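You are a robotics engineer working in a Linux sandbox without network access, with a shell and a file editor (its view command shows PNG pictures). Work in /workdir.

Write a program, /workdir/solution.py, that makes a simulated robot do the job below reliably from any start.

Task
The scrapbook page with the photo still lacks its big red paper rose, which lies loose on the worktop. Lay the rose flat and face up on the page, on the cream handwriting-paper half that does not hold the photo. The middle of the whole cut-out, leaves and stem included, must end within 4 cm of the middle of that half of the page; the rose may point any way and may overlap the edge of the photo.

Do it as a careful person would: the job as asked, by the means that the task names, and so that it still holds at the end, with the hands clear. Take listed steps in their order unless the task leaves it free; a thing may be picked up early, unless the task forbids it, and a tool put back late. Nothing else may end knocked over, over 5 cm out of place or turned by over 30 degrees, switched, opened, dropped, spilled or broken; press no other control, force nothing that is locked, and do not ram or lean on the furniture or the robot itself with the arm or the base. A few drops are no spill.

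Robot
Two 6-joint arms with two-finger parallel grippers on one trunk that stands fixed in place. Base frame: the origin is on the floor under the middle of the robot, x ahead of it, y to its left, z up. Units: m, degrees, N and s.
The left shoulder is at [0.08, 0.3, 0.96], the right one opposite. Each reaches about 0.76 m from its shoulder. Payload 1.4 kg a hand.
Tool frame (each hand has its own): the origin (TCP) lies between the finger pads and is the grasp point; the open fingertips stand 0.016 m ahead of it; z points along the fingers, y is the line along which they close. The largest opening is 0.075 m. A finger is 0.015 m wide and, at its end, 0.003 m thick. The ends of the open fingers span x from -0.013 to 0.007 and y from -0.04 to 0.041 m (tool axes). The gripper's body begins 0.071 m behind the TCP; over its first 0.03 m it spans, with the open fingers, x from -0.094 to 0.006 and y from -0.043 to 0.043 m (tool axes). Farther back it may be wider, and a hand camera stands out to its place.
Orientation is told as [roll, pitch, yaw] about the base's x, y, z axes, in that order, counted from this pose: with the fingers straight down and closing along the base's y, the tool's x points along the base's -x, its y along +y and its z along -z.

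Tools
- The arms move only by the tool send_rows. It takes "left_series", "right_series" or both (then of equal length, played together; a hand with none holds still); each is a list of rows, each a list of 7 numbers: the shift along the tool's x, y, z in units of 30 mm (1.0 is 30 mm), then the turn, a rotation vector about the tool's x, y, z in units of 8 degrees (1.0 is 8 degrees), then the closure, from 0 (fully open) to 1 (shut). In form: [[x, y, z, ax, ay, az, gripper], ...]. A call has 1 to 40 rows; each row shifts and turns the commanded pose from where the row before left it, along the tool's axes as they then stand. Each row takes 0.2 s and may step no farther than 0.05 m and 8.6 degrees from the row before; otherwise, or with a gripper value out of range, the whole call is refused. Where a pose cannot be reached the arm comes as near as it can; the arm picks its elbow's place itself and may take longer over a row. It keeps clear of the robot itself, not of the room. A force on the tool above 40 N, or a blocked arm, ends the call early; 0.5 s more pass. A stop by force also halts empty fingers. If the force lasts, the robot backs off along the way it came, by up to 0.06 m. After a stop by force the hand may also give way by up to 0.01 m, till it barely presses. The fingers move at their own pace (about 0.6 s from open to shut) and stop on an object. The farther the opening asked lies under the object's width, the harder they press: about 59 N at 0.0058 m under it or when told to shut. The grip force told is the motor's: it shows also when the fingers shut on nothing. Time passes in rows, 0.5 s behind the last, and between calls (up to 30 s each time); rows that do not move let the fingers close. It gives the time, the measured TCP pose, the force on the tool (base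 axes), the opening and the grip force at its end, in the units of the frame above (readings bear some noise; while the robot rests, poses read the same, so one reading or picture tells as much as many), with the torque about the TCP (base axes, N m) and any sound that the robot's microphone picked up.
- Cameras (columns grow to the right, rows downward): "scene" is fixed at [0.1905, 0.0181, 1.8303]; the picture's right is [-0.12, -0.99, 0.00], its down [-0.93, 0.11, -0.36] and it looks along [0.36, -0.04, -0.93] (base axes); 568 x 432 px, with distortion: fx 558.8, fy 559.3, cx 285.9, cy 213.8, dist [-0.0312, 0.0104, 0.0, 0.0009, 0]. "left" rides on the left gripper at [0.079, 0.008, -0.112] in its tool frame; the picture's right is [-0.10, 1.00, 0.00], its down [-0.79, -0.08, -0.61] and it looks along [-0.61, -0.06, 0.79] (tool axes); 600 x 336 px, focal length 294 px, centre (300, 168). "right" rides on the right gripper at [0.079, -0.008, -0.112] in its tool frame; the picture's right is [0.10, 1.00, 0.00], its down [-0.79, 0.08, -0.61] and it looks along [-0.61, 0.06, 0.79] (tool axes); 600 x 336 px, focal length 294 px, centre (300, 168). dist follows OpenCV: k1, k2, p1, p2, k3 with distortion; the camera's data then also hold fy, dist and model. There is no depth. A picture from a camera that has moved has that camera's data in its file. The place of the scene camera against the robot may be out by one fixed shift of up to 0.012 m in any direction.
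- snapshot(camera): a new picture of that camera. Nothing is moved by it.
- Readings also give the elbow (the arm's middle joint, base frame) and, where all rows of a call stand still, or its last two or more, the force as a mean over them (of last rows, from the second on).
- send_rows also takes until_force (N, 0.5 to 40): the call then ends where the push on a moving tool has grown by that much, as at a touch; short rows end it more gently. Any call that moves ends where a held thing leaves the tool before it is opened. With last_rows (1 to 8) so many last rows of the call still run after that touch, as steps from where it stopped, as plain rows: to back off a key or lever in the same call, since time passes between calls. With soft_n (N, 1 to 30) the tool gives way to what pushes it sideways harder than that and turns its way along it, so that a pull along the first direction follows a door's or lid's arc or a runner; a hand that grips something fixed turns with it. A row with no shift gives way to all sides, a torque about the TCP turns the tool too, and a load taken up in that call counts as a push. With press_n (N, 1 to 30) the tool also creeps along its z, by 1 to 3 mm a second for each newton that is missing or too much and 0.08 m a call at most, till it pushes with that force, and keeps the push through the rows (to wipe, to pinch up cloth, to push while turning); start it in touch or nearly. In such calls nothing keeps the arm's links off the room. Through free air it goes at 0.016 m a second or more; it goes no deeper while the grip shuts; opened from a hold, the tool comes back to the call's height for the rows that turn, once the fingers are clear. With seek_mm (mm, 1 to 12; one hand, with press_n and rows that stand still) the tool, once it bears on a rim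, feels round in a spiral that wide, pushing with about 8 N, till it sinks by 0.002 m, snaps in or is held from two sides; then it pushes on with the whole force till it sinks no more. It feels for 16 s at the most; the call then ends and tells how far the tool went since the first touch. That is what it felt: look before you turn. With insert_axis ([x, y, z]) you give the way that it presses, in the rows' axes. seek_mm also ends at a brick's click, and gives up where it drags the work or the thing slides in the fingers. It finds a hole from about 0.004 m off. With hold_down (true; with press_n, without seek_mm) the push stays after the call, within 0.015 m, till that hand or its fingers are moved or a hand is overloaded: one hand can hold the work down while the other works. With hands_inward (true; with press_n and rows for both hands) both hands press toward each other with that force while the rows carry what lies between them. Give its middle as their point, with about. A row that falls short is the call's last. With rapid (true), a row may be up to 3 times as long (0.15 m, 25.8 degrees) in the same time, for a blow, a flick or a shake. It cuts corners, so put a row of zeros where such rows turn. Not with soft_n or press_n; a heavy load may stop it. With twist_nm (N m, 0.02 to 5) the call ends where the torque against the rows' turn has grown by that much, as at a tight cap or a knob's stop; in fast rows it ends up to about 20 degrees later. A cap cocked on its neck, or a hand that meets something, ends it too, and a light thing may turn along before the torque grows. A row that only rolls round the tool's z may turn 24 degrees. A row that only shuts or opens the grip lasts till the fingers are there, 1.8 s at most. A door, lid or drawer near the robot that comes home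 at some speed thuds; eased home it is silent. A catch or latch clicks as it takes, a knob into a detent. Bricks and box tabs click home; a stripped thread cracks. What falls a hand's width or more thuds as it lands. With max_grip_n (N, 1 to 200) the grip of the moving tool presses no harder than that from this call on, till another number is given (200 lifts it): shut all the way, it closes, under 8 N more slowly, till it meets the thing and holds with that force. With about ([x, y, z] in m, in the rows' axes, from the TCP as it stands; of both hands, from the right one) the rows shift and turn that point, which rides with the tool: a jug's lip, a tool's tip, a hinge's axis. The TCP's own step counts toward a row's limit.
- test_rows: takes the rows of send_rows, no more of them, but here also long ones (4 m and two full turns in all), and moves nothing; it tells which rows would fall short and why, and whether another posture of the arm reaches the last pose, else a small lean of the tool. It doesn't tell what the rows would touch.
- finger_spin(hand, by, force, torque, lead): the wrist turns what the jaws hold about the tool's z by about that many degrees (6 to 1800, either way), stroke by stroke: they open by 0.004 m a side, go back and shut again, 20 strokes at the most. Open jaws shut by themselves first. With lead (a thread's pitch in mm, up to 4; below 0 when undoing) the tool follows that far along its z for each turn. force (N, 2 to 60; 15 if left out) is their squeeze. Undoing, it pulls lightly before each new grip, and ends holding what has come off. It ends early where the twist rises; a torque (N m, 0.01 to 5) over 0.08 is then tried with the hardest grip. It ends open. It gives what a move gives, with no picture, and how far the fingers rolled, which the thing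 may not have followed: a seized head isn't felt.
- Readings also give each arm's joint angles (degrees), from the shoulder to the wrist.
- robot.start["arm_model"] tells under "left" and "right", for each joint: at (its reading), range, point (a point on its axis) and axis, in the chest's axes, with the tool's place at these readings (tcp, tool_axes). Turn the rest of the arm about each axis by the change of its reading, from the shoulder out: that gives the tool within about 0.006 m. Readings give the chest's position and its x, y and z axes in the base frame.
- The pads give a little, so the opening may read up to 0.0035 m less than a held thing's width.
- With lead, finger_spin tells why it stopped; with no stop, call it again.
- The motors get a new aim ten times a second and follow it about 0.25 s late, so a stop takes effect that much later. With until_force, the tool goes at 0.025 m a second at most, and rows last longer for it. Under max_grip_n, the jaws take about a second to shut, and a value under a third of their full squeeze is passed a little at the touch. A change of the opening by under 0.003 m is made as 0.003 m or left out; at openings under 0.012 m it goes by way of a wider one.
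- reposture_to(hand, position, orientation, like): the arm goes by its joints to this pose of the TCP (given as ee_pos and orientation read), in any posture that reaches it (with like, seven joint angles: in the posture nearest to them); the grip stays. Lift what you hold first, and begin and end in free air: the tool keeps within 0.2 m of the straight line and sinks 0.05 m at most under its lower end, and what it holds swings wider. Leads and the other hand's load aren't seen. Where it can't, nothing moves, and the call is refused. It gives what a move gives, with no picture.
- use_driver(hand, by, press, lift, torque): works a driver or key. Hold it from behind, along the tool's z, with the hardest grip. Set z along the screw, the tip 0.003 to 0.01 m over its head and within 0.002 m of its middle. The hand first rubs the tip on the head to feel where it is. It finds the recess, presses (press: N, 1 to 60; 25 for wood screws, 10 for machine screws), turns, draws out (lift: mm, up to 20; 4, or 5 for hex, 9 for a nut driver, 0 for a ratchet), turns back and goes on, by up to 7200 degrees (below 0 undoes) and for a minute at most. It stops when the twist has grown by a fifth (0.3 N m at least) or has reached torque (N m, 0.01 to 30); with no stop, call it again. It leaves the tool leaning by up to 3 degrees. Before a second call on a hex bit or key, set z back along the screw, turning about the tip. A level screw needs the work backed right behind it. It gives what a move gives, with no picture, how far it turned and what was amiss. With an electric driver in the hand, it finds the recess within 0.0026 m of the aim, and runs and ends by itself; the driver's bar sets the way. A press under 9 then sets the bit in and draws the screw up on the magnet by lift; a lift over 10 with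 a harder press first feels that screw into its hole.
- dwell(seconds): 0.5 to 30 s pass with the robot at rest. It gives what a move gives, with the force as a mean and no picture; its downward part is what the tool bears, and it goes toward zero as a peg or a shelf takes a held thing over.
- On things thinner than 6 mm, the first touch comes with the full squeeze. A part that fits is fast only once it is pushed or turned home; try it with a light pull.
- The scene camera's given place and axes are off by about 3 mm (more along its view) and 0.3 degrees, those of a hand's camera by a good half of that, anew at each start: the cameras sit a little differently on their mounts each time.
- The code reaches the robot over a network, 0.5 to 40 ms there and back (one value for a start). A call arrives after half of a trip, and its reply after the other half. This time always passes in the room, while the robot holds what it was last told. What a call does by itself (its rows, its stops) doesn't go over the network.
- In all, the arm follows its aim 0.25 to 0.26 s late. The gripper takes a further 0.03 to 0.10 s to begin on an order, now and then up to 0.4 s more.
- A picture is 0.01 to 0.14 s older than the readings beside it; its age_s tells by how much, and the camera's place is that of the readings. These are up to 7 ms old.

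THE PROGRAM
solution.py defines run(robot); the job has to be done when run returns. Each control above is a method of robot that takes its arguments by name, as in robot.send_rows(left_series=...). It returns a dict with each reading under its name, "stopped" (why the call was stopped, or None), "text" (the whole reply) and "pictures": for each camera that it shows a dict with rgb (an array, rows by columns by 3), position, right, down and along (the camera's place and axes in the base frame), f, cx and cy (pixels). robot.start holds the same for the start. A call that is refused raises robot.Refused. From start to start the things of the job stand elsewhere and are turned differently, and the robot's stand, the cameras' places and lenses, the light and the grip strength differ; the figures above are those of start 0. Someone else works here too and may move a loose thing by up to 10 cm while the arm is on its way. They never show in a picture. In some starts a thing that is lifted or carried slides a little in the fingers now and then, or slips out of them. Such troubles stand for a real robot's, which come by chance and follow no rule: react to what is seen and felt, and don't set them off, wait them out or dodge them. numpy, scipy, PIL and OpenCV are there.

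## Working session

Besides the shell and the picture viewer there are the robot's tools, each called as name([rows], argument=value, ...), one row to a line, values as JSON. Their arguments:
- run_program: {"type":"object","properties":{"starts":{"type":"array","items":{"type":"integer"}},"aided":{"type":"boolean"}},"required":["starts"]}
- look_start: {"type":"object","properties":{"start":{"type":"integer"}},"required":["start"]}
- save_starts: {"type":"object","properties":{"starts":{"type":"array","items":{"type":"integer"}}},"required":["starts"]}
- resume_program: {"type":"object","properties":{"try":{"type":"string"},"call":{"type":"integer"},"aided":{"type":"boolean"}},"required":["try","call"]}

Start 0 reads:
clock: 0.0
left_ee_pos: [0.3074, 0.3001, 0.8848]
left_orientation: [-0.5, -0.5, 0.0]
left_ft_force: [0.3, 1.1, 0.0]
left_torque: [-0.05, 0.0, 0.01]
left_width: 0.075
left_gripper_force: 0.0
left_joint angles: [-0.3, 7.9, 0.0, 118.3, 53.3, 89.5, -0.3]
left_elbow: [0.1159, 0.3, 1.221]
right_ee_pos: [0.3055, -0.2998, 0.8838]
right_orientation: [-0.3, 0.1, 0.5]
right_ft_force: [0.0, 0.2, -0.2]
right_torque: [-0.04, -0.04, 0.05]
right_width: 0.075
right_gripper_force: 0.1
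right_joint angles: [0.3, 8.1, 0.0, 118.4, 53.6, 90.3, -0.3]
right_elbow: [0.117, -0.3, 1.221]
chest position: [0.0, 0.0002, 0.96]
chest axes: [[1.0, 0.0, 0.0], [0.0, 1.0, 0.0], [0.0, 0.0, 1.0]]
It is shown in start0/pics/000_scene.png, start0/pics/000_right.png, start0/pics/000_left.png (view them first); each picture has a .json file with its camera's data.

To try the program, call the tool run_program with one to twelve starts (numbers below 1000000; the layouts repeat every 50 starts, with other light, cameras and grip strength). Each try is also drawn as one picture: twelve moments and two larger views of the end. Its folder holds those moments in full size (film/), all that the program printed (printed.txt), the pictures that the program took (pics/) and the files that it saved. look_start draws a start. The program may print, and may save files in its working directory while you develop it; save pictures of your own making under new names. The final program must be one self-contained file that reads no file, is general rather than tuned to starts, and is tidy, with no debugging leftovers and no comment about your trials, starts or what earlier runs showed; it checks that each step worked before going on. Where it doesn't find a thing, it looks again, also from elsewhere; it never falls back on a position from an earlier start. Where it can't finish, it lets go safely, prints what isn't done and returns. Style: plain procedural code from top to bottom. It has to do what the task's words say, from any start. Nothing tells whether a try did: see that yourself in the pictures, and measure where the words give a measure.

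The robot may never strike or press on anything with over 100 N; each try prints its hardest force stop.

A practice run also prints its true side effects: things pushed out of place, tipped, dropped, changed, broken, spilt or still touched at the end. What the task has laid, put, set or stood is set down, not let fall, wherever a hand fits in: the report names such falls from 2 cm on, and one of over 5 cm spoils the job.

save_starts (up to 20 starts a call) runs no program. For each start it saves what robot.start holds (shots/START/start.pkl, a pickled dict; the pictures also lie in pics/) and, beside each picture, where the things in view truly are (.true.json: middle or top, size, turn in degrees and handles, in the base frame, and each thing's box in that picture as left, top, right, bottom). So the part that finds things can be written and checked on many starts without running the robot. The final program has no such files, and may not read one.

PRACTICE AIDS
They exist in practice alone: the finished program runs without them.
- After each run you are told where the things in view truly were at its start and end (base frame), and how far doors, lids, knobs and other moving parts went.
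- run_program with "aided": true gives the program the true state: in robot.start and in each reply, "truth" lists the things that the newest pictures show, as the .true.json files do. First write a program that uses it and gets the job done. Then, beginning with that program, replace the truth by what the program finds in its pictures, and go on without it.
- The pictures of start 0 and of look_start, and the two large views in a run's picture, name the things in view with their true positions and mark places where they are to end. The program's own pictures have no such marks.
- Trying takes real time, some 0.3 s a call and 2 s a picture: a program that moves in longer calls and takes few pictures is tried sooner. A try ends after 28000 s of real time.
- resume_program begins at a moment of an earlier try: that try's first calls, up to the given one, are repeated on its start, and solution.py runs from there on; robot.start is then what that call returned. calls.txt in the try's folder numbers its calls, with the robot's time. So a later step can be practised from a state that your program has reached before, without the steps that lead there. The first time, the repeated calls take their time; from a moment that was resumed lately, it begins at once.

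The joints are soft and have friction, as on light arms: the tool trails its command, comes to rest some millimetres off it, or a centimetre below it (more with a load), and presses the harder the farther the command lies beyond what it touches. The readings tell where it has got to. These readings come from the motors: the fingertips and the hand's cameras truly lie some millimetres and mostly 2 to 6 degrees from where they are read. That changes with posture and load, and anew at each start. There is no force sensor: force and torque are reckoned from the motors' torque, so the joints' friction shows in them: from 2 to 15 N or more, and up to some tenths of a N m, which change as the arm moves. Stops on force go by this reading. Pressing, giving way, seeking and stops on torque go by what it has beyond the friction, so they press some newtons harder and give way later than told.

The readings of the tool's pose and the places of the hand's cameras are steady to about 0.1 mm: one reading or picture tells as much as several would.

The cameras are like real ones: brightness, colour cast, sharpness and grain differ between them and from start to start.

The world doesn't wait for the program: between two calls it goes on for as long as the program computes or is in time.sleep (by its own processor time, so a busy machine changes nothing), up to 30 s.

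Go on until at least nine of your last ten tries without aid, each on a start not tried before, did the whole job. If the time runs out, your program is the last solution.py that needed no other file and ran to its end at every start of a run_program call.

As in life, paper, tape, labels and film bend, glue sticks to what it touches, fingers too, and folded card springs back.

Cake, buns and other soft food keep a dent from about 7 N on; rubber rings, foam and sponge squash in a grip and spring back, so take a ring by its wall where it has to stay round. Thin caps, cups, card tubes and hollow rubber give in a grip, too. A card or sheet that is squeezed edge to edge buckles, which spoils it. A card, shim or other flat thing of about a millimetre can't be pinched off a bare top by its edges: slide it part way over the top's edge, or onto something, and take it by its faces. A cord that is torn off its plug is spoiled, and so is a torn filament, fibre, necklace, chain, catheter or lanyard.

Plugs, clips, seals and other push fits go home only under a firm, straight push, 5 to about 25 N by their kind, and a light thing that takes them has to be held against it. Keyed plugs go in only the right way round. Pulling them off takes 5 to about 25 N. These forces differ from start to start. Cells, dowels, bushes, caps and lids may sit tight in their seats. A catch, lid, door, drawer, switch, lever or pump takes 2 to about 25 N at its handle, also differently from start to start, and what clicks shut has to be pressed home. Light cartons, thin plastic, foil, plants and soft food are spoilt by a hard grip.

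```bash
cd /workdir; ls -laR . | head -50; cat start0/pics/*.json; nproc; free -g; python3 -c "import cv2, numpy, scipy, sys; print(cv2.__version__, numpy.__version__, scipy.__version__, sys.version)"
```

```text
.:
total 16
drwxr-xr-x  4 agent agent 4096 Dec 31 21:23 .
drwxr-xr-x 22 root  root  4096 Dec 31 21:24 ..
drwxr-xr-x  2 agent agent 4096 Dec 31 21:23 pics
drwxr-xr-x  3 agent agent 4096 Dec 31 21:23 start0

./pics:
total 8
drwxr-xr-x 2 agent agent 4096 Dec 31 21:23 .
drwxr-xr-x 4 agent agent 4096 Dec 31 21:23 ..

./start0:
total 12
drwxr-xr-x 3 agent agent 4096 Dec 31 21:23 .
drwxr-xr-x 4 agent agent 4096 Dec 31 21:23 ..
drwxr-xr-x 2 agent agent 4096 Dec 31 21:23 pics

./start0/pics:
total 984
drwxr-xr-x 2 agent agent   4096 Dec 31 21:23 .
drwxr-xr-x 3 agent agent   4096 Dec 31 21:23 ..
-rw-r--r-- 1 agent agent    198 Jan  1  1970 000_left.json
-rw-r--r-- 1 agent agent 278492 Jan  1  1970 000_left.png
-rw-r--r-- 1 agent agent    200 Jan  1  1970 000_right.json
-rw-r--r-- 1 agent agent 291139 Jan  1  1970 000_right.png
-rw-r--r-- 1 agent agent    272 Jan  1  1970 000_scene.json
-rw-r--r-- 1 agent agent 411509 Jan  1  1970 000_scene.png
{"position": [0.2287, 0.3088, 0.996], "right": [0.0979, 0.9952, -0.0077], "down": [0.7825, -0.0722, 0.6185], "along": [0.615, -0.0666, -0.7857], "f": 294.1, "cx": 300.0, "cy": 168.0, "age_s": 0.053}{"position": [0.2271, -0.3078, 0.9963], "right": [-0.1067, 0.9943, -0.0043], "down": [0.7877, 0.0872, 0.6098], "along": [0.6068, 0.0616, -0.7925], "f": 294.1, "cx": 300.0, "cy": 168.0, "age_s": 0.034}{"position": [0.1905, 0.0181, 1.8303], "right": [-0.1158, -0.9933, 0.0], "down": [-0.9267, 0.108, -0.3598], "along": [0.3574, -0.0417, -0.933], "f": 558.8, "cx": 285.9, "cy": 213.8, "fy": 559.3, "dist": [-0.0312, 0.0104, 0.0, 0.0009, 0], "model":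 "radial", "age_s": 0.085}2
               total        used        free      shared  buff/cache   available
Mem:               3           0           3           0           0           3
Swap:              0           0           0
4.12.0 2.3.5 1.16.1 3.13.15 (main, Aug  5 2026, 12:25:43) [GCC 15.3.0]
```

View /workdir/start0/pics/000_scene.png

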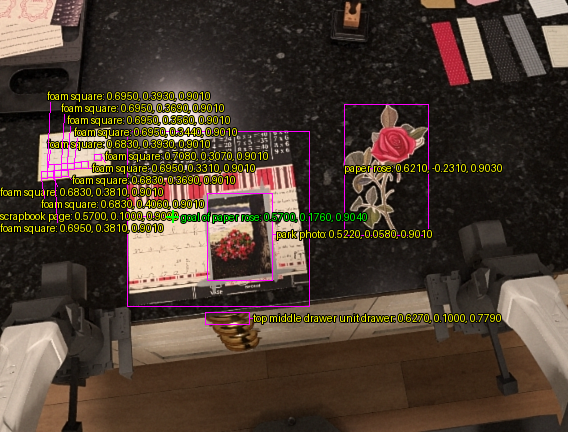

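View /workdir/start0/pics/000_right.png

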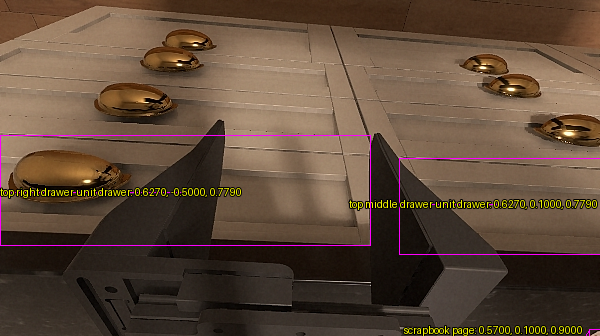

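View /workdir/start0/pics/000_left.png

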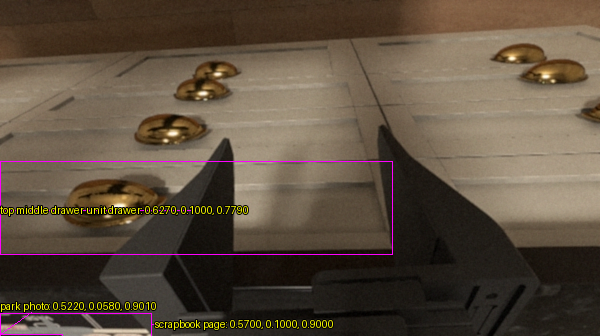

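save_starts(starts=[0,1,2,3,4,5,6,7,8,9,10,11,12,13,14,15,16,17,18,19])

```text
shots/0: start.pkl, pics/000_scene.true.json, pics/000_right.true.json, pics/000_left.true.json
shots/1: start.pkl, pics/000_scene.true.json, pics/000_right.true.json, pics/000_left.true.json
shots/2: start.pkl, pics/000_scene.true.json, pics/000_right.true.json, pics/000_left.true.json
shots/3: start.pkl, pics/000_scene.true.json, pics/000_right.true.json, pics/000_left.true.json
shots/4: start.pkl, pics/000_scene.true.json, pics/000_right.true.json, pics/000_left.true.json
shots/5: start.pkl, pics/000_scene.true.json, pics/000_right.true.json, pics/000_left.true.json
shots/6: start.pkl, pics/000_scene.true.json, pics/000_right.true.json, pics/000_left.true.json
shots/7: start.pkl, pics/000_scene.true.json, pics/000_right.true.json, pics/000_left.true.json
shots/8: start.pkl, pics/000_scene.true.json, pics/000_right.true.json, pics/000_left.true.json
shots/9: start.pkl, pics/000_scene.true.json, pics/000_right.true.json, pics/000_left.true.json
shots/10: start.pkl, pics/000_scene.true.json, pics/000_right.true.json, pics/000_left.true.json
shots/11: start.pkl, pics/000_scene.true.json, pics/000_right.true.json, pics/000_left.true.json
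shots/12: start.pkl, pics/000_scene.true.json, pics/000_right.true.json, pics/000_left.true.json
shots/13: start.pkl, pics/000_scene.true.json, pics/000_right.true.json, pics/000_left.true.json
shots/14: start.pkl, pics/000_scene.true.json, pics/000_right.true.json, pics/000_left.true.json
shots/15: start.pkl, pics/000_scene.true.json, pics/000_right.true.json, pics/000_left.true.json
shots/16: start.pkl, pics/000_scene.true.json, pics/000_right.true.json, pics/000_left.true.json
shots/17: start.pkl, pics/000_scene.true.json, pics/000_right.true.json, pics/000_left.true.json
shots/18: start.pkl, pics/000_scene.true.json, pics/000_right.true.json, pics/000_left.true.json
shots/19: start.pkl, pics/000_scene.true.json, pics/000_right.true.json, pics/000_left.true.json
```

look_start(start=1)

```text
clock: 0.0
left_ee_pos: [0.3061, 0.3007, 0.8845]
left_orientation: [-0.3, -0.1, 0.0]
left_ft_force: [-0.8, 0.3, 0.2]
left_torque: [0.01, -0.02, -0.04]
left_width: 0.075
left_gripper_force: 0.2
left_joint angles: [-0.3, 7.9, 0.0, 118.3, 53.6, 89.7, -0.2]
left_elbow: [0.1159, 0.3001, 1.2209]
right_ee_pos: [0.3058, -0.2987, 0.8844]
right_orientation: [0.4, -0.1, 0.2]
right_ft_force: [-0.2, 1.3, -0.6]
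right_torque: [0.05, 0.0, -0.02]
right_width: 0.075
right_gripper_force: 0.0
right_joint angles: [0.1, 8.0, 0.0, 118.4, 53.6, 89.6, -0.2]
right_elbow: [0.1168, -0.2999, 1.2212]
chest position: [0.0, -0.0002, 0.9599]
chest axes: [[1.0, 0.0, 0.0], [0.0, 1.0, 0.0], [0.0, 0.0, 1.0]]
pictures: runs/002_start1/pics/000_scene.png, runs/002_start1/pics/000_right.png, runs/002_start1/pics/000_left.png
```

```bash
cd /workdir; ls shots/0 shots/0/pics; cat shots/0/pics/000_scene.true.json; python3 -c "
import pickle
d=pickle.load(open('shots/0/start.pkl','rb'))
for k,v in d.items():
    if k=='pictures':
        for c in v: print(c,{a:(b if a!='rgb' else b.shape) for a,b in v[c].items()})
    else: print(k,':',v)
"
```

```text
shots/0:
pics
start.pkl

shots/0/pics:
000_left.json
000_left.png
000_left.true.json
000_right.json
000_right.png
000_right.true.json
000_scene.json
000_scene.png
000_scene.true.json
{"time_s": 0.0, "things": [{"name": "paper rose", "centre": [0.621, -0.231, 0.903], "size": [0.189, 0.258, 0.005], "yaw": -83.0, "tilt": 0, "foot_top_z": [0.9, 0.905], "box": [344, 104, 428, 235]}, {"name": "scrapbook page", "centre": [0.57, 0.1, 0.9], "size": [0.305, 0.302, 0.001], "yaw": -90.0, "tilt": 0, "foot_top_z": [0.9, 0.901], "box": [127, 131, 309, 306]}, {"name": "park photo", "centre": [0.522, 0.058, 0.901], "size": [0.102, 0.15, 0.0], "yaw": -90.0, "tilt": 0, "foot_top_z": [0.901, 0.901], "box": [207, 193, 272, 280]}, {"name": "foam square", "centre": [0.683, 0.369, 0.901], "size": [0.012, 0.012, 0.002], "yaw": -90.0, "tilt": 0, "foot_top_z": [0.9, 0.903], "box": [61, 169, 68, 176]}, {"name": "foam square", "centre": [0.683, 0.381, 0.901], "size": [0.012, 0.012, 0.002], "yaw": -90.0, "tilt": 0, "foot_top_z": [0.9, 0.903], "box": [53, 170, 61, 177]}, {"name": "foam square",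 "centre": [0.683, 0.393, 0.901], "size": [0.012, 0.012, 0.002], "yaw": -90.0, "tilt": 0, "foot_top_z": [0.9, 0.903], "box": [47, 171, 54, 177]}, {"name": "foam square", "centre": [0.695, 0.331, 0.901], "size": [0.012, 0.012, 0.002], "yaw": -90.0, "tilt": 0, "foot_top_z": [0.9, 0.903], "box": [81, 161, 88, 168]}, {"name": "foam square", "centre": [0.683, 0.406, 0.901], "size": [0.012, 0.012, 0.002], "yaw": -90.0, "tilt": 0, "foot_top_z": [0.9, 0.903], "box": [41, 171, 47, 178]}, {"name": "foam square", "centre": [0.695, 0.344, 0.901], "size": [0.012, 0.012, 0.002], "yaw": -90.0, "tilt": 0, "foot_top_z": [0.9, 0.903], "box": [74, 162, 81, 168]}, {"name": "top middle drawer unit drawer", "centre": [0.627, 0.1, 0.779], "handles": [[0.396, 0.1, 0.795]], "moves": "slides", "axis": [-1.0, 0.0, 0.0], "now": 0.0, "shut_open": [0.0, 0.475], "box": [205, 312, 249, 324]}, {"name": "foam square", "centre": [0.695, 0.356, 0.901], "size": [0.012, 0.012, 0.002], "yaw": -90.0, "tilt": 0, "foot_top_z": [0.9, 0.903], "box": [67, 163, 74, 169]}, {"name": "top right drawer unit drawer", "centre": [0.627, -0.5, 0.779], "handles": [[0.396, -0.5, 0.795]], "moves": "slides", "axis": [-1.0, 0.0, 0.0], "now": 0.0, "shut_open": [0.0, 0.475]}, {"name": "foam square", "centre": [0.695, 0.369, 0.901], "size": [0.012, 0.012, 0.002], "yaw": -90.0, "tilt": 0, "foot_top_z": [0.9, 0.903], "box": [61, 163, 67, 170]}, {"name": "foam square", "centre": [0.695, 0.381, 0.901], "size": [0.012, 0.012, 0.002], "yaw": -90.0, "tilt": 0, "foot_top_z": [0.9, 0.903], "box": [54, 164, 61, 170]}, {"name": "foam square", "centre": [0.695, 0.393, 0.901], "size": [0.012, 0.012, 0.002], "yaw": -90.0, "tilt": 0, "foot_top_z": [0.9, 0.903], "box": [47, 164, 54, 171]}, {"name": "foam square", "centre": [0.708, 0.307, 0.901], "size":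 [0.012, 0.012, 0.002], "yaw": -90.0, "tilt": 0, "foot_top_z": [0.9, 0.903], "box": [94, 154, 101, 160]}]}stopped : None
text : clock: 0.0
left_ee_pos: [0.3074, 0.3001, 0.8848]
left_orientation: [-0.5, -0.5, 0.0]
left_ft_force: [0.3, 1.1, 0.0]
left_torque: [-0.05, 0.0, 0.01]
left_width: 0.075
left_gripper_force: 0.0
left_joint angles: [-0.3, 7.9, 0.0, 118.3, 53.3, 89.5, -0.3]
left_elbow: [0.1159, 0.3, 1.221]
right_ee_pos: [0.3055, -0.2998, 0.8838]
right_orientation: [-0.3, 0.1, 0.5]
right_ft_force: [0.0, 0.2, -0.2]
right_torque: [-0.04, -0.04, 0.05]
right_width: 0.075
right_gripper_force: 0.1
right_joint angles: [0.3, 8.1, 0.0, 118.4, 53.6, 90.3, -0.3]
right_elbow: [0.117, -0.3, 1.221]
chest position: [0.0, 0.0002, 0.96]
chest axes: [[1.0, 0.0, 0.0], [0.0, 1.0, 0.0], [0.0, 0.0, 1.0]]
clock : 0.0
left_ee_pos : [0.3074, 0.3001, 0.8848]
left_orientation : [-0.5, -0.5, 0.0]
left_ft_force : [0.3, 1.1, 0.0]
left_torque : [-0.05, 0.0, 0.01]
left_width : 0.075
left_gripper_force : 0.0
left_joint angles : [-0.3, 7.9, 0.0, 118.3, 53.3, 89.5, -0.3]
left_elbow : [0.1159, 0.3, 1.221]
right_ee_pos : [0.3055, -0.2998, 0.8838]
right_orientation : [-0.3, 0.1, 0.5]
right_ft_force : [0.0, 0.2, -0.2]
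right_torque : [-0.04, -0.04, 0.05]
right_width : 0.075
right_gripper_force : 0.1
right_joint angles : [0.3, 8.1, 0.0, 118.4, 53.6, 90.3, -0.3]
right_elbow : [0.117, -0.3, 1.221]
chest position : [0.0, 0.0002, 0.96]
chest axes : [[1.0, 0.0, 0.0], [0.0, 1.0, 0.0], [0.0, 0.0, 1.0]]
scene {'position': array([0.1905, 0.0181, 1.8303]), 'right': array([-0.1158, -0.9933,  0.    ]), 'down': array([-0.9267,  0.108 , -0.3598]), 'along': array([ 0.3574, -0.0417, -0.933 ]), 'f': 558.8, 'cx': 285.9, 'cy': 213.8, 'fy': 559.3, 'dist': array([-0.0312,  0.0104,  0.    ,  0.0009,  0.    ]), 'model': 'radial', 'age_s': 0.085, 'rgb': (432, 568, 3)}
right {'position': array([ 0.2271, -0.3078,  0.9963]), 'right': array([-0.1067,  0.9943, -0.0043]), 'down': array([0.7877, 0.0872, 0.6098]), 'along': array([ 0.6068,  0.0616, -0.7925]), 'f': 294.1, 'cx': 300.0, 'cy': 168.0, 'age_s': 0.034, 'rgb': (336, 600, 3)}
left {'position': array([0.2287, 0.3088, 0.996 ]), 'right': array([ 0.0979,  0.9952, -0.0077]), 'down': array([ 0.7825, -0.0722,  0.6185]), 'along': array([ 0.615 , -0.0666, -0.7857]), 'f': 294.1, 'cx': 300.0, 'cy': 168.0, 'age_s': 0.053, 'rgb': (336, 600, 3)}
arm_model : {'left': {'at': [-0.29, 7.89, 0.0, 118.3, 53.32, 89.51, -0.3], 'range': [[-148.0, 173.0], [-88.0, 118.0], [0.0, 0.0], [2.0, 175.0], [-88.0, 88.0], [2.0, 178.0], [-118.0, 118.0]], 'point': [[0.06, 0.3, -0.0409], [0.08, 0.3001, 0.0], [0.08, 0.3001, 0.0], [0.1163, 0.3003, 0.2615], [0.3494, 0.3014, 0.1653], [0.3895, 0.3017, 0.0916], [0.3503, 0.3012, 0.056]], 'axis': [[0.0, 0.0, -1.0], [-0.005, 1.0, 0.0], [0.0, 0.0, 0.0], [-0.005, 1.0, 0.0], [-0.005, 1.0, 0.0], [1.0, 0.005, 0.0085], [-0.0085, 0.0086, 0.9999]], 'slides': [False, False, False, False, False, False, False], 'tcp': [0.3074, 0.3, -0.0754], 'tool_axes': [[-1.0, 0.0002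, -0.0085], [0.0003, 1.0, -0.0086], [0.0085, -0.0086, -0.9999]]}, 'right': {'at': [0.29, 8.05, 0.0, 118.37, 53.64, 90.3, -0.25], 'range': [[-148.0, 173.0], [-88.0, 118.0], [0.0, 0.0], [2.0, 175.0], [-88.0, 88.0], [2.0, 178.0], [-118.0, 118.0]], 'point': [[0.06, -0.3, -0.0409], [0.08, -0.2999, 0.0], [0.08, -0.2999, 0.0], [0.117, -0.2997, 0.2614], [0.3497, -0.2985, 0.1642], [0.3892, -0.2983, 0.0902], [0.3496, -0.2987, 0.0549]], 'axis': [[0.0, 0.0, 1.0], [-0.005, 1.0, 0.0], [0.0, 0.0, 0.0], [-0.005, 1.0, 0.0], [-0.005, 1.0, 0.0], [-1.0, -0.005, 0.0011], [-0.001, -0.0053, -1.0]], 'slides': [False, False, False, False, False, False, False], 'tcp': [0.3055, -0.2998, -0.076], 'tool_axes': [[-1.0, -0.0094, 0.0011], [-0.0095, 0.9999, -0.0053], [-0.001, -0.0053, -1.0]]}}
```

save_starts(starts=[20,21,22,23,24,25,26,27,28,29,30,31,32,33,34,35,36,37,38,39])

```text
shots/20: start.pkl, pics/000_scene.true.json, pics/000_right.true.json, pics/000_left.true.json
shots/21: start.pkl, pics/000_scene.true.json, pics/000_right.true.json, pics/000_left.true.json
shots/22: start.pkl, pics/000_scene.true.json, pics/000_right.true.json, pics/000_left.true.json
shots/23: start.pkl, pics/000_scene.true.json, pics/000_right.true.json, pics/000_left.true.json
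shots/24: start.pkl, pics/000_scene.true.json, pics/000_right.true.json, pics/000_left.true.json
shots/25: start.pkl, pics/000_scene.true.json, pics/000_right.true.json, pics/000_left.true.json
shots/26: start.pkl, pics/000_scene.true.json, pics/000_right.true.json, pics/000_left.true.json
shots/27: start.pkl, pics/000_scene.true.json, pics/000_right.true.json, pics/000_left.true.json
shots/28: start.pkl, pics/000_scene.true.json, pics/000_right.true.json, pics/000_left.true.json
shots/29: start.pkl, pics/000_scene.true.json, pics/000_right.true.json, pics/000_left.true.json
shots/30: start.pkl, pics/000_scene.true.json, pics/000_right.true.json, pics/000_left.true.json
shots/31: start.pkl, pics/000_scene.true.json, pics/000_right.true.json, pics/000_left.true.json
shots/32: start.pkl, pics/000_scene.true.json, pics/000_right.true.json, pics/000_left.true.json
shots/33: start.pkl, pics/000_scene.true.json, pics/000_right.true.json, pics/000_left.true.json
shots/34: start.pkl, pics/000_scene.true.json, pics/000_right.true.json, pics/000_left.true.json
shots/35: start.pkl, pics/000_scene.true.json, pics/000_right.true.json, pics/000_left.true.json
shots/36: start.pkl, pics/000_scene.true.json, pics/000_right.true.json, pics/000_left.true.json
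shots/37: start.pkl, pics/000_scene.true.json, pics/000_right.true.json, pics/000_left.true.json
shots/38: start.pkl, pics/000_scene.true.json, pics/000_right.true.json, pics/000_left.true.json
shots/39: start.pkl, pics/000_scene.true.json, pics/000_right.true.json, pics/000_left.true.json
```

View /workdir/runs/002_start1/pics/000_scene.png

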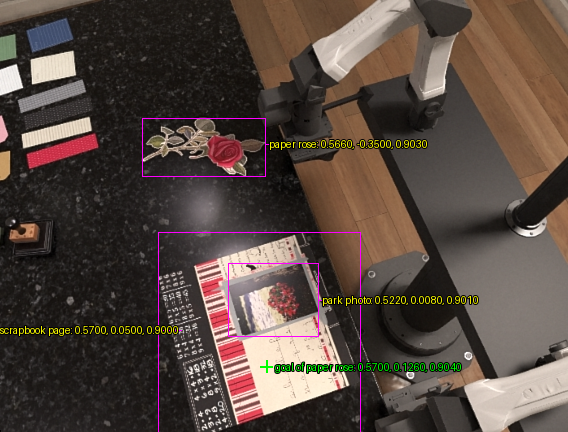

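```bash
cd /workdir; mkdir -p dev; cat > dev/ov.py <<'E'
import pickle, json, numpy as np, cv2
ims=[]
for s in range(40):
    d=pickle.load(open(f'shots/{s}/start.pkl','rb'))
    t=json.load(open(f'shots/{s}/pics/000_scene.true.json'))['things']
    c=d['pictures']['scene']
    g={x['name']:x for x in t}
    r=g.get('paper rose');p=g.get('scrapbook page');ph=g.get('park photo')
    print(s,np.round(c['position'],2),np.round(c['along'],2),c['rgb'].shape[:2],round(c['f']),'rose',r and (r['centre'],r['size'],r['yaw']),'page',p and (p['centre'],p['yaw']),'ph',ph and ph['centre'], d['right_ee_pos'])
    im=cv2.resize(c['rgb'][:,:,::-1],(426,324),interpolation=cv2.INTER_AREA).copy()
    cv2.putText(im,str(s),(5,20),0,0.7,(0,255,0),2)
    ims.append(im)
for k in range(2):
    cv2.imwrite(f'dev/ov{k}.png',np.vstack([np.hstack(ims[k*20+r*4:k*20+r*4+4]) for r in range(5)]))
E
python3 dev/ov.py
```

```text
0 [0.19 0.02 1.83] [ 0.36 -0.04 -0.93] (432, 568) 559 rose ([0.621, -0.231, 0.903], [0.189, 0.258, 0.005], -83.0) page ([0.57, 0.1, 0.9], -90.0) ph [0.522, 0.058, 0.901] [0.3055, -0.2998, 0.8838]
1 [0.58 0.27 1.87] [-0.13 -0.39 -0.91] (432, 568) 516 rose ([0.566, -0.35, 0.903], [0.189, 0.258, 0.005], 95.0) page ([0.57, 0.05, 0.9], -90.0) ph [0.522, 0.008, 0.901] [0.3058, -0.2987, 0.8844]
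2 [ 0.28 -0.01  1.88] [ 0.22 -0.03 -0.98] (432, 568) 559 rose ([0.539, -0.241, 0.903], [0.189, 0.258, 0.005], -16.0) page ([0.57, 0.1, 0.9], -90.0) ph [0.522, 0.058, 0.901] [0.3053, -0.2998, 0.884]
3 [0.03 0.12 2.23] [ 0.29 -0.16 -0.94] (432, 568) 559 rose ([0.5, -0.385, 0.903], [0.189, 0.258, 0.005], 81.0) page ([0.57, 0.05, 0.9], -90.0) ph [0.522, 0.008, 0.901] [0.2658, -0.5866, 0.8868]
4 [ 0.17 -0.38  1.87] [ 0.32  0.32 -0.89] (432, 568) 559 rose ([0.503, -0.264, 0.903], [0.189, 0.258, 0.005], 117.0) page ([0.52, 0.05, 0.9], -90.0) ph [0.472, 0.008, 0.901] [0.2901, -0.562, 0.8858]
5 [ 0.02 -0.    2.19] [ 0.35 -0.05 -0.94] (432, 568) 559 rose ([0.564, -0.319, 0.903], [0.189, 0.258, 0.005], 33.0) page ([0.57, 0.05, 0.9], -90.0) ph [0.522, 0.008, 0.901] [0.3061, -0.3, 0.8841]
6 [ 0.14 -0.08  1.93] [ 0.34  0.   -0.94] (432, 568) 559 rose ([0.553, -0.363, 0.903], [0.189, 0.258, 0.005], 109.0) page ([0.57, 0.05, 0.9], -90.0) ph [0.522, 0.008, 0.901] [0.2717, -0.5824, 0.8859]
7 [ 0.13 -0.33  1.91] [ 0.33  0.2  -0.92] (432, 568) 547 rose ([0.471, -0.377, 0.903], [0.189, 0.258, 0.005], -110.0) page ([0.52, 0.0, 0.9], -90.0) ph [0.472, -0.042, 0.901] [0.2509, -0.5887, 0.8851]
8 [0.52 0.06 1.92] [-0.05 -0.17 -0.98] (432, 568) 559 rose ([0.559, -0.33, 0.903], [0.189, 0.258, 0.005], -84.0) page ([0.57, 0.05, 0.9], -90.0) ph [0.522, 0.008, 0.901] [0.3044, -0.2998, 0.884]
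9 [ 0.28 -0.05  1.92] [ 0.14 -0.09 -0.99] (432, 568) 481 rose ([0.52, -0.291, 0.903], [0.189, 0.258, 0.005], 140.0) page ([0.52, 0.05, 0.9], -90.0) ph [0.472, 0.008, 0.901] [0.2842, -0.5661, 0.8848]
10 [ 0.28 -0.51  2.27] [ 0.21  0.31 -0.92] (432, 568) 559 rose ([0.577, -0.32, 0.903], [0.189, 0.258, 0.005], 167.0) page ([0.62, 0.05, 0.9], -90.0) ph [0.572, 0.008, 0.901] [0.2882, -0.5778, 0.8904]
11 [0.65 0.21 2.28] [-0.19 -0.28 -0.94] (432, 568) 559 rose ([0.517, -0.339, 0.903], [0.189, 0.258, 0.005], 178.0) page ([0.52, 0.0, 0.9], -90.0) ph None [0.2603, -0.5859, 0.8865]
12 [ 0.28 -0.35  1.91] [ 0.22  0.28 -0.93] (432, 568) 559 rose ([0.532, -0.296, 0.903], [0.189, 0.258, 0.005], -50.0) page ([0.52, 0.05, 0.9], -90.0) ph [0.472, 0.008, 0.901] [0.2925, -0.5618, 0.8859]
13 [ 0.55 -0.1   1.87] [-0.12  0.04 -0.99] (432, 568) 491 rose ([0.53, -0.187, 0.903], [0.189, 0.258, 0.005], 109.0) page ([0.57, 0.1, 0.9], -90.0) ph [0.522, 0.058, 0.901] [0.3058, -0.3, 0.8841]
14 [ 0.76 -0.21  1.85] [-0.22  0.16 -0.96] (432, 568) 402 rose ([0.646, -0.218, 0.903], [0.189, 0.258, 0.005], -107.0) page ([0.62, 0.1, 0.9], -90.0) ph [0.572, 0.058, 0.901] [0.3991, -0.3032, 0.8856]
15 [0.58 0.29 1.83] [-0.06 -0.41 -0.91] (432, 568) 559 rose ([0.639, -0.254, 0.903], [0.189, 0.258, 0.005], -89.0) page ([0.62, 0.0, 0.9], -90.0) ph [0.572, -0.042, 0.901] [0.3973, -0.2995, 0.8854]
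16 [0.4 0.1 1.9] [ 0.03 -0.22 -0.97] (432, 568) 471 rose ([0.504, -0.274, 0.903], [0.189, 0.258, 0.005], 34.0) page ([0.52, 0.05, 0.9], -90.0) ph [0.472, 0.008, 0.901] [0.2956, -0.5587, 0.8869]
17 [0.49 0.01 2.  ] [ 0.   -0.17 -0.99] (432, 568) 470 rose ([0.536, -0.411, 0.903], [0.189, 0.258, 0.005], 171.0) page ([0.57, 0.0, 0.9], -90.0) ph None [0.2452, -0.5985, 0.8865]
18 [ 0.75 -0.2   1.97] [-0.21  0.11 -0.97] (432, 568) 499 rose ([0.59, -0.318, 0.903], [0.189, 0.258, 0.005], 83.0) page ([0.62, 0.05, 0.9], -90.0) ph [0.572, 0.008, 0.901] [0.2909, -0.5725, 0.8888]
19 [ 0.79 -0.25  1.85] [-0.25  0.19 -0.95] (432, 568) 410 rose ([0.593, -0.26, 0.903], [0.189, 0.258, 0.005], -25.0) page ([0.62, 0.1, 0.9], -90.0) ph [0.572, 0.058, 0.901] [0.3977, -0.3013, 0.8855]
20 [ 0.25 -0.12  1.92] [ 0.26 -0.   -0.97] (432, 568) 559 rose ([0.6, -0.356, 0.903], [0.189, 0.258, 0.005], -116.0) page ([0.57, 0.0, 0.9], -90.0) ph [0.522, -0.042, 0.901] [0.3087, -0.2979, 0.885]
21 [0.79 0.13 1.88] [-0.32 -0.23 -0.92] (432, 568) 549 rose ([0.528, -0.372, 0.903], [0.189, 0.258, 0.005], -95.0) page ([0.57, 0.05, 0.9], -90.0) ph [0.522, 0.008, 0.901] [0.3073, -0.3003, 0.8835]
22 [0.24 0.09 1.87] [ 0.25 -0.14 -0.96] (432, 568) 488 rose ([0.58, -0.26, 0.903], [0.189, 0.258, 0.005], 52.0) page ([0.57, 0.1, 0.9], -90.0) ph [0.522, 0.058, 0.901] [0.3031, -0.3, 0.884]
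23 [ 0.68 -0.19  1.9 ] [-0.21  0.1  -0.97] (432, 568) 473 rose ([0.515, -0.294, 0.903], [0.189, 0.258, 0.005], 130.0) page ([0.57, 0.05, 0.9], -90.0) ph [0.522, 0.008, 0.901] [0.3064, -0.3002, 0.884]
24 [ 0.57 -0.07  1.89] [-0.09  0.03 -1.  ] (432, 568) 514 rose ([0.527, -0.261, 0.903], [0.189, 0.258, 0.005], 76.0) page ([0.57, 0.1, 0.9], -90.0) ph [0.522, 0.058, 0.901] [0.3068, -0.3002, 0.8845]
25 [ 0.45 -0.16  1.92] [-0.05  0.12 -0.99] (432, 568) 397 rose ([0.526, -0.213, 0.903], [0.189, 0.258, 0.005], -153.0) page ([0.47, 0.15, 0.9], -90.0) ph [0.422, 0.108, 0.901] [0.2374, -0.4614, 1.0342]
26 [ 0.06 -0.37  2.24] [ 0.3   0.17 -0.94] (432, 568) 559 rose ([0.558, -0.329, 0.903], [0.189, 0.258, 0.005], 168.0) page ([0.62, 0.05, 0.9], -90.0) ph [0.572, 0.008, 0.901] [0.2836, -0.5792, 0.8844]
27 [ 0.59 -0.15  1.92] [-0.12  0.05 -0.99] (432, 568) 501 rose ([0.522, -0.312, 0.903], [0.189, 0.258, 0.005], -105.0) page ([0.57, 0.05, 0.9], -90.0) ph [0.522, 0.008, 0.901] [0.3059, -0.3001, 0.8841]
28 [0.17 0.15 2.18] [ 0.27 -0.16 -0.95] (432, 568) 559 rose ([0.586, -0.258, 0.903], [0.189, 0.258, 0.005], 131.0) page ([0.62, 0.1, 0.9], -90.0) ph [0.572, 0.058, 0.901] [0.3942, -0.2997, 0.8852]
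29 [0.52 0.07 1.98] [ 0.01 -0.19 -0.98] (432, 568) 483 rose ([0.624, -0.369, 0.903], [0.189, 0.258, 0.005], -37.0) page ([0.62, 0.05, 0.9], -90.0) ph [0.572, 0.008, 0.901] [0.2856, -0.5758, 0.8891]
30 [0.69 0.23 1.85] [-0.2  -0.36 -0.91] (432, 568) 552 rose ([0.588, -0.304, 0.903], [0.189, 0.258, 0.005], 108.0) page ([0.62, 0.05, 0.9], -90.0) ph [0.572, 0.008, 0.901] [0.3975, -0.3032, 0.885]
31 [ 0.63 -0.12  2.01] [-0.09 -0.06 -0.99] (432, 568) 523 rose ([0.634, -0.413, 0.903], [0.189, 0.258, 0.005], 24.0) page ([0.62, 0.0, 0.9], -90.0) ph None [0.2669, -0.5909, 0.8876]
32 [0.2  0.06 1.86] [ 0.3  -0.13 -0.95] (432, 568) 501 rose ([0.615, -0.282, 0.903], [0.189, 0.258, 0.005], 63.0) page ([0.57, 0.05, 0.9], -90.0) ph [0.522, 0.008, 0.901] [0.3063, -0.2997, 0.8841]
33 [0.35 0.05 1.95] [ 0.09 -0.16 -0.98] (432, 568) 465 rose ([0.514, -0.351, 0.903], [0.189, 0.258, 0.005], -9.0) page ([0.57, 0.05, 0.9], -90.0) ph [0.522, 0.008, 0.901] [0.2822, -0.5755, 0.8857]
34 [0.34 0.02 1.92] [ 0.16 -0.09 -0.98] (432, 568) 530 rose ([0.53, -0.32, 0.903], [0.189, 0.258, 0.005], 146.0) page ([0.57, 0.05, 0.9], -90.0) ph [0.522, 0.008, 0.901] [0.3059, -0.2995, 0.8842]
35 [0.22 0.01 1.85] [ 0.25 -0.05 -0.97] (432, 568) 559 rose ([0.522, -0.287, 0.903], [0.189, 0.258, 0.005], 89.0) page ([0.57, 0.0, 0.9], -90.0) ph [0.522, -0.042, 0.901] [0.3026, -0.2984, 0.8845]
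36 [0.38 0.05 1.9 ] [ 0.01 -0.11 -0.99] (432, 568) 463 rose ([0.465, -0.23, 0.903], [0.189, 0.258, 0.005], 38.0) page ([0.52, 0.1, 0.9], -90.0) ph [0.472, 0.058, 0.901] [0.2585, -0.4747, 0.8873]
37 [ 0.3  -0.01  1.97] [ 0.25 -0.07 -0.97] (432, 568) 559 rose ([0.618, -0.366, 0.903], [0.189, 0.258, 0.005], 37.0) page ([0.62, 0.05, 0.9], -90.0) ph [0.572, 0.008, 0.901] [0.2846, -0.5762, 0.8892]
38 [ 0.46 -0.31  1.91] [ 0.1   0.26 -0.96] (432, 568) 559 rose ([0.62, -0.298, 0.903], [0.189, 0.258, 0.005], -114.0) page ([0.57, 0.05, 0.9], -90.0) ph [0.522, 0.008, 0.901] [0.3071, -0.3022, 0.8847]
39 [ 0.01 -0.03  2.19] [ 0.35 -0.03 -0.94] (432, 568) 559 rose ([0.525, -0.302, 0.903], [0.189, 0.258, 0.005], -141.0) page ([0.57, 0.05, 0.9], -90.0) ph [0.522, 0.008, 0.901] [0.3056, -0.2996, 0.884]
```

View /workdir/dev/ov0.png

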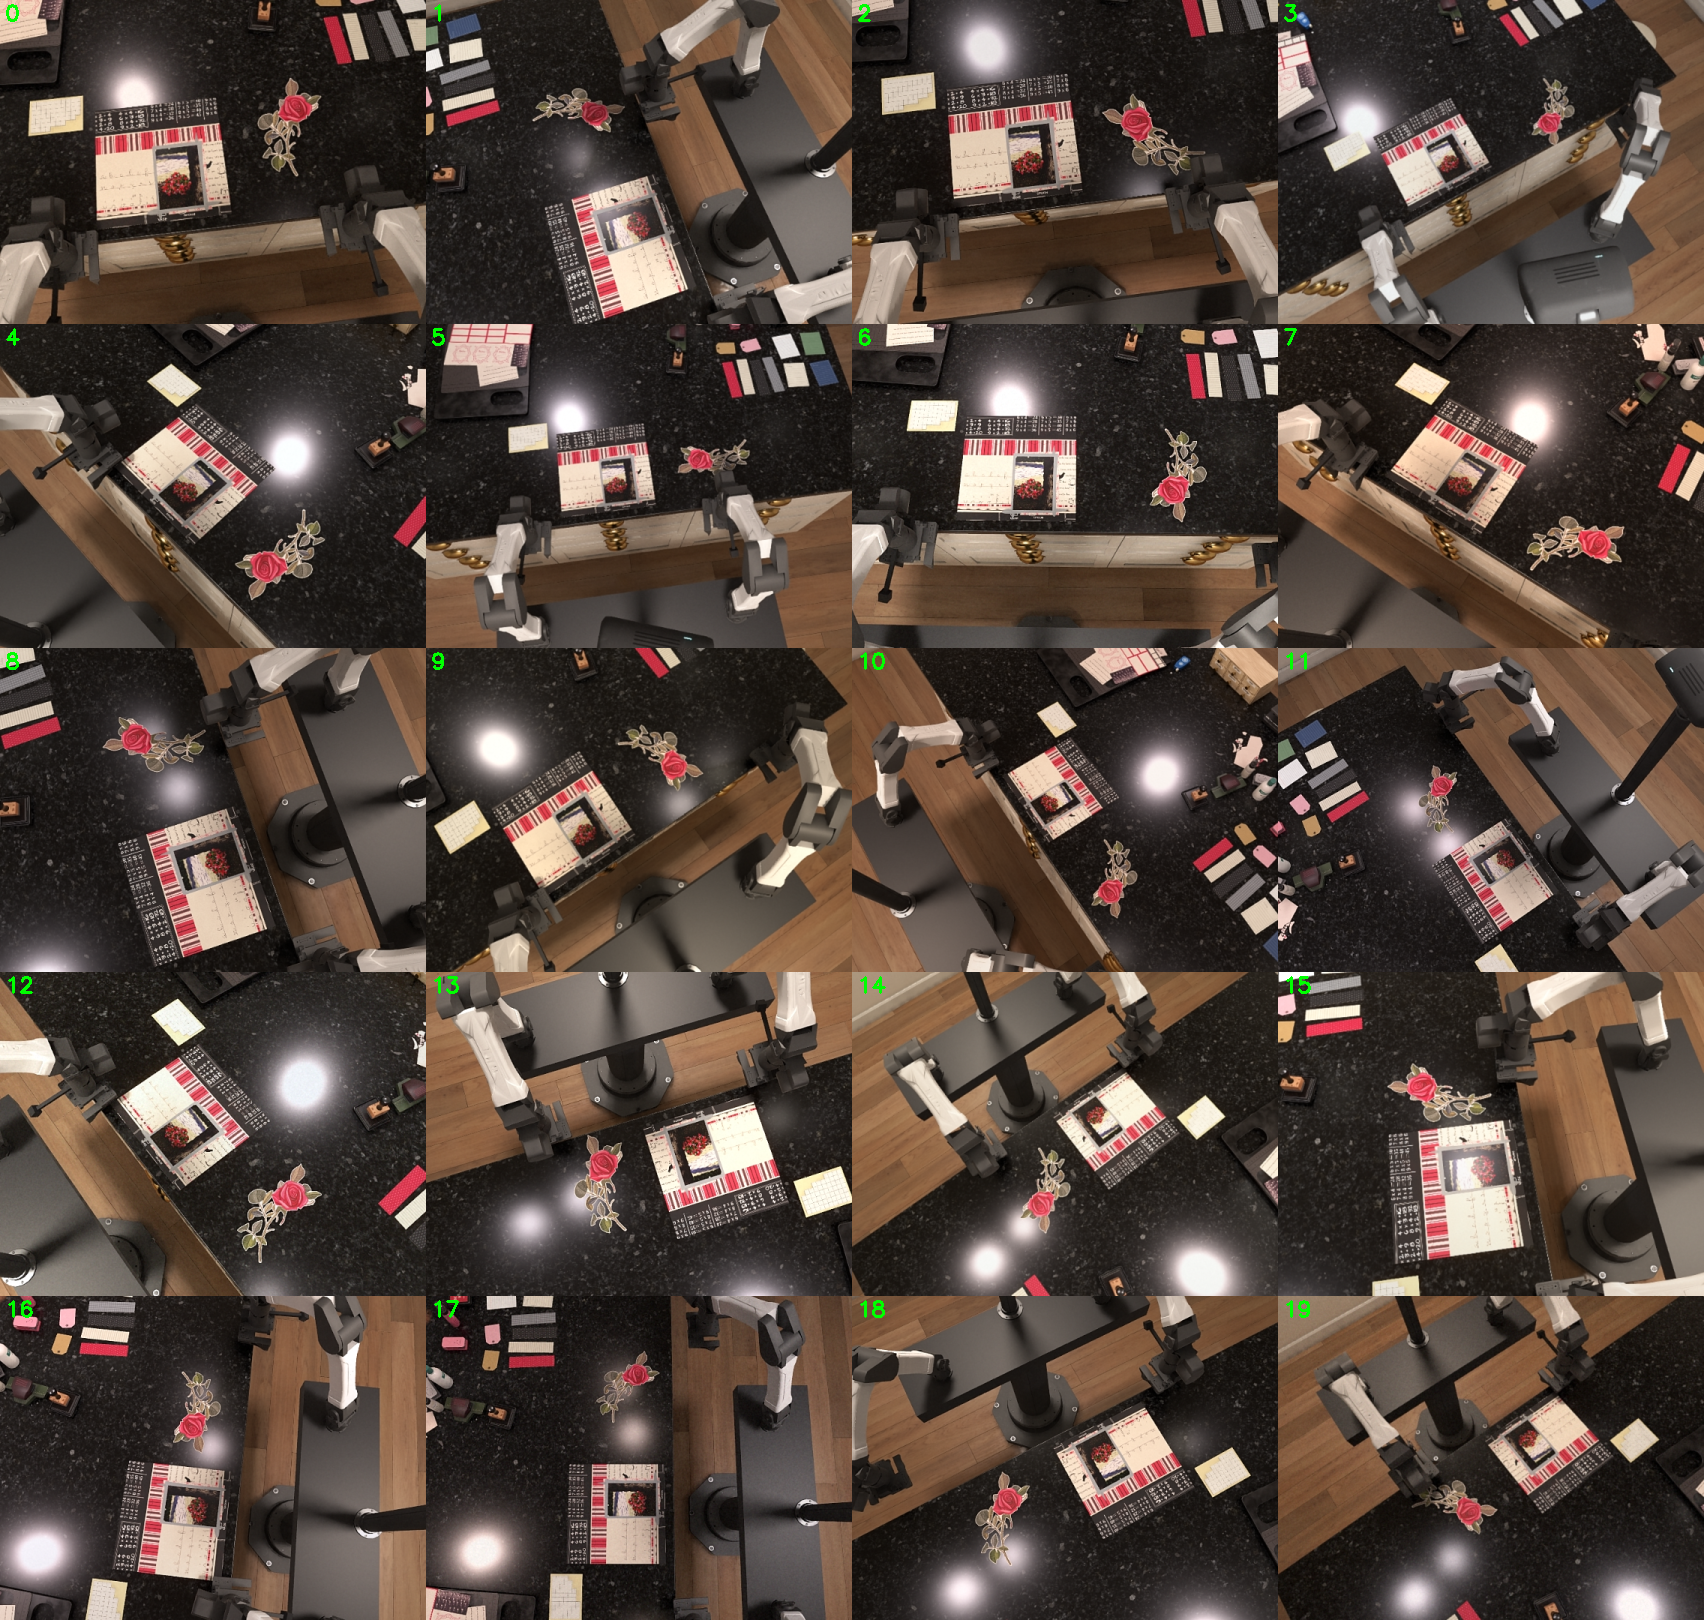

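```bash
cd /workdir; cat > dev/lib.py <<'E'
import pickle, json, numpy as np, cv2
def load(s):
    d=pickle.load(open(f'/workdir/shots/{s}/start.pkl','rb'))
    t=json.load(open(f'/workdir/shots/{s}/pics/000_scene.true.json'))['things']
    return d,{x['name']:x for x in t}
def project(c,P):
    d=np.asarray(P,float)-np.asarray(c['position'])
    z=d@np.asarray(c['along']); x=d@np.asarray(c['right'])/z; y=d@np.asarray(c['down'])/z
    k=c.get('dist')
    if k is not None:
        r2=x*x+y*y; g=1+k[0]*r2+k[1]*r2*r2+k[4]*r2**3
        x,y=x*g+2*k[2]*x*y+k[3]*(r2+2*x*x), y*g+k[2]*(r2+2*y*y)+2*k[3]*x*y
    return np.stack([c['cx']+c['f']*x,c['cy']+c.get('fy',c['f'])*y],-1)
def local(c,cen,yaw,z,half=(0.15,0.15),res=0.0005):
    u=np.arange(-half[0],half[0],res)+res/2; v=-(np.arange(-half[1],half[1],res)+res/2)
    U,V=np.meshgrid(u,v); a=np.radians(yaw)
    P=np.stack([cen[0]+U*np.cos(a)-V*np.sin(a),cen[1]+U*np.sin(a)+V*np.cos(a),np.full_like(U,z)],-1)
    uv=project(c,P).astype(np.float32)
    return cv2.remap(c['rgb'],uv[...,0],uv[...,1],cv2.INTER_CUBIC)
E
cat > dev/avg.py <<'E'
from lib import *
for name,half,z,out in (('paper rose',(0.12,0.15),0.903,'rose'),('scrapbook page',(0.18,0.18),0.901,'page')):
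    ims=[]
    for s in range(40):
        d,g=load(s); r=g[name]
        ims.append(local(d['pictures']['scene'],r['centre'],r['yaw'],z,half,0.0004))
    ref=cv2.cvtColor(ims[0],cv2.COLOR_RGB2GRAY).astype(np.float32)
    for it in range(2):
        al=[];sh=[]
        for im in ims:
            W=np.eye(2,3,dtype=np.float32)
            g=cv2.cvtColor(im,cv2.COLOR_RGB2GRAY).astype(np.float32)
            try:
                _,W=cv2.findTransformECC(cv2.GaussianBlur(ref,(0,0),10),cv2.GaussianBlur(g,(0,0),10),W,cv2.MOTION_EUCLIDEAN)
                cc,W=cv2.findTransformECC(ref,g,W,cv2.MOTION_AFFINE)
            except cv2.error: continue
            al.append(cv2.warpAffine(im,W,im.shape[1::-1],flags=cv2.INTER_CUBIC|cv2.WARP_INVERSE_MAP))
            c=np.array([im.shape[1]/2,im.shape[0]/2,1]); sh.append((W@c-c[:2])*0.4)
        m=np.median(al,0).astype(np.uint8); ref=cv2.cvtColor(m,cv2.COLOR_RGB2GRAY).astype(np.float32)
    print(out,len(al),np.mean(sh,0),np.std(sh,0))
    cv2.imwrite(f'{out}_avg.png',m[:,:,::-1])
E
cd dev; python3 avg.py
```

```text
rose 40 [ 8.6117575  -2.83387283] [7.95551948 7.74959705]
page 40 [ 5.97784717 -4.4101559 ] [6.13166343 5.94083466]
```

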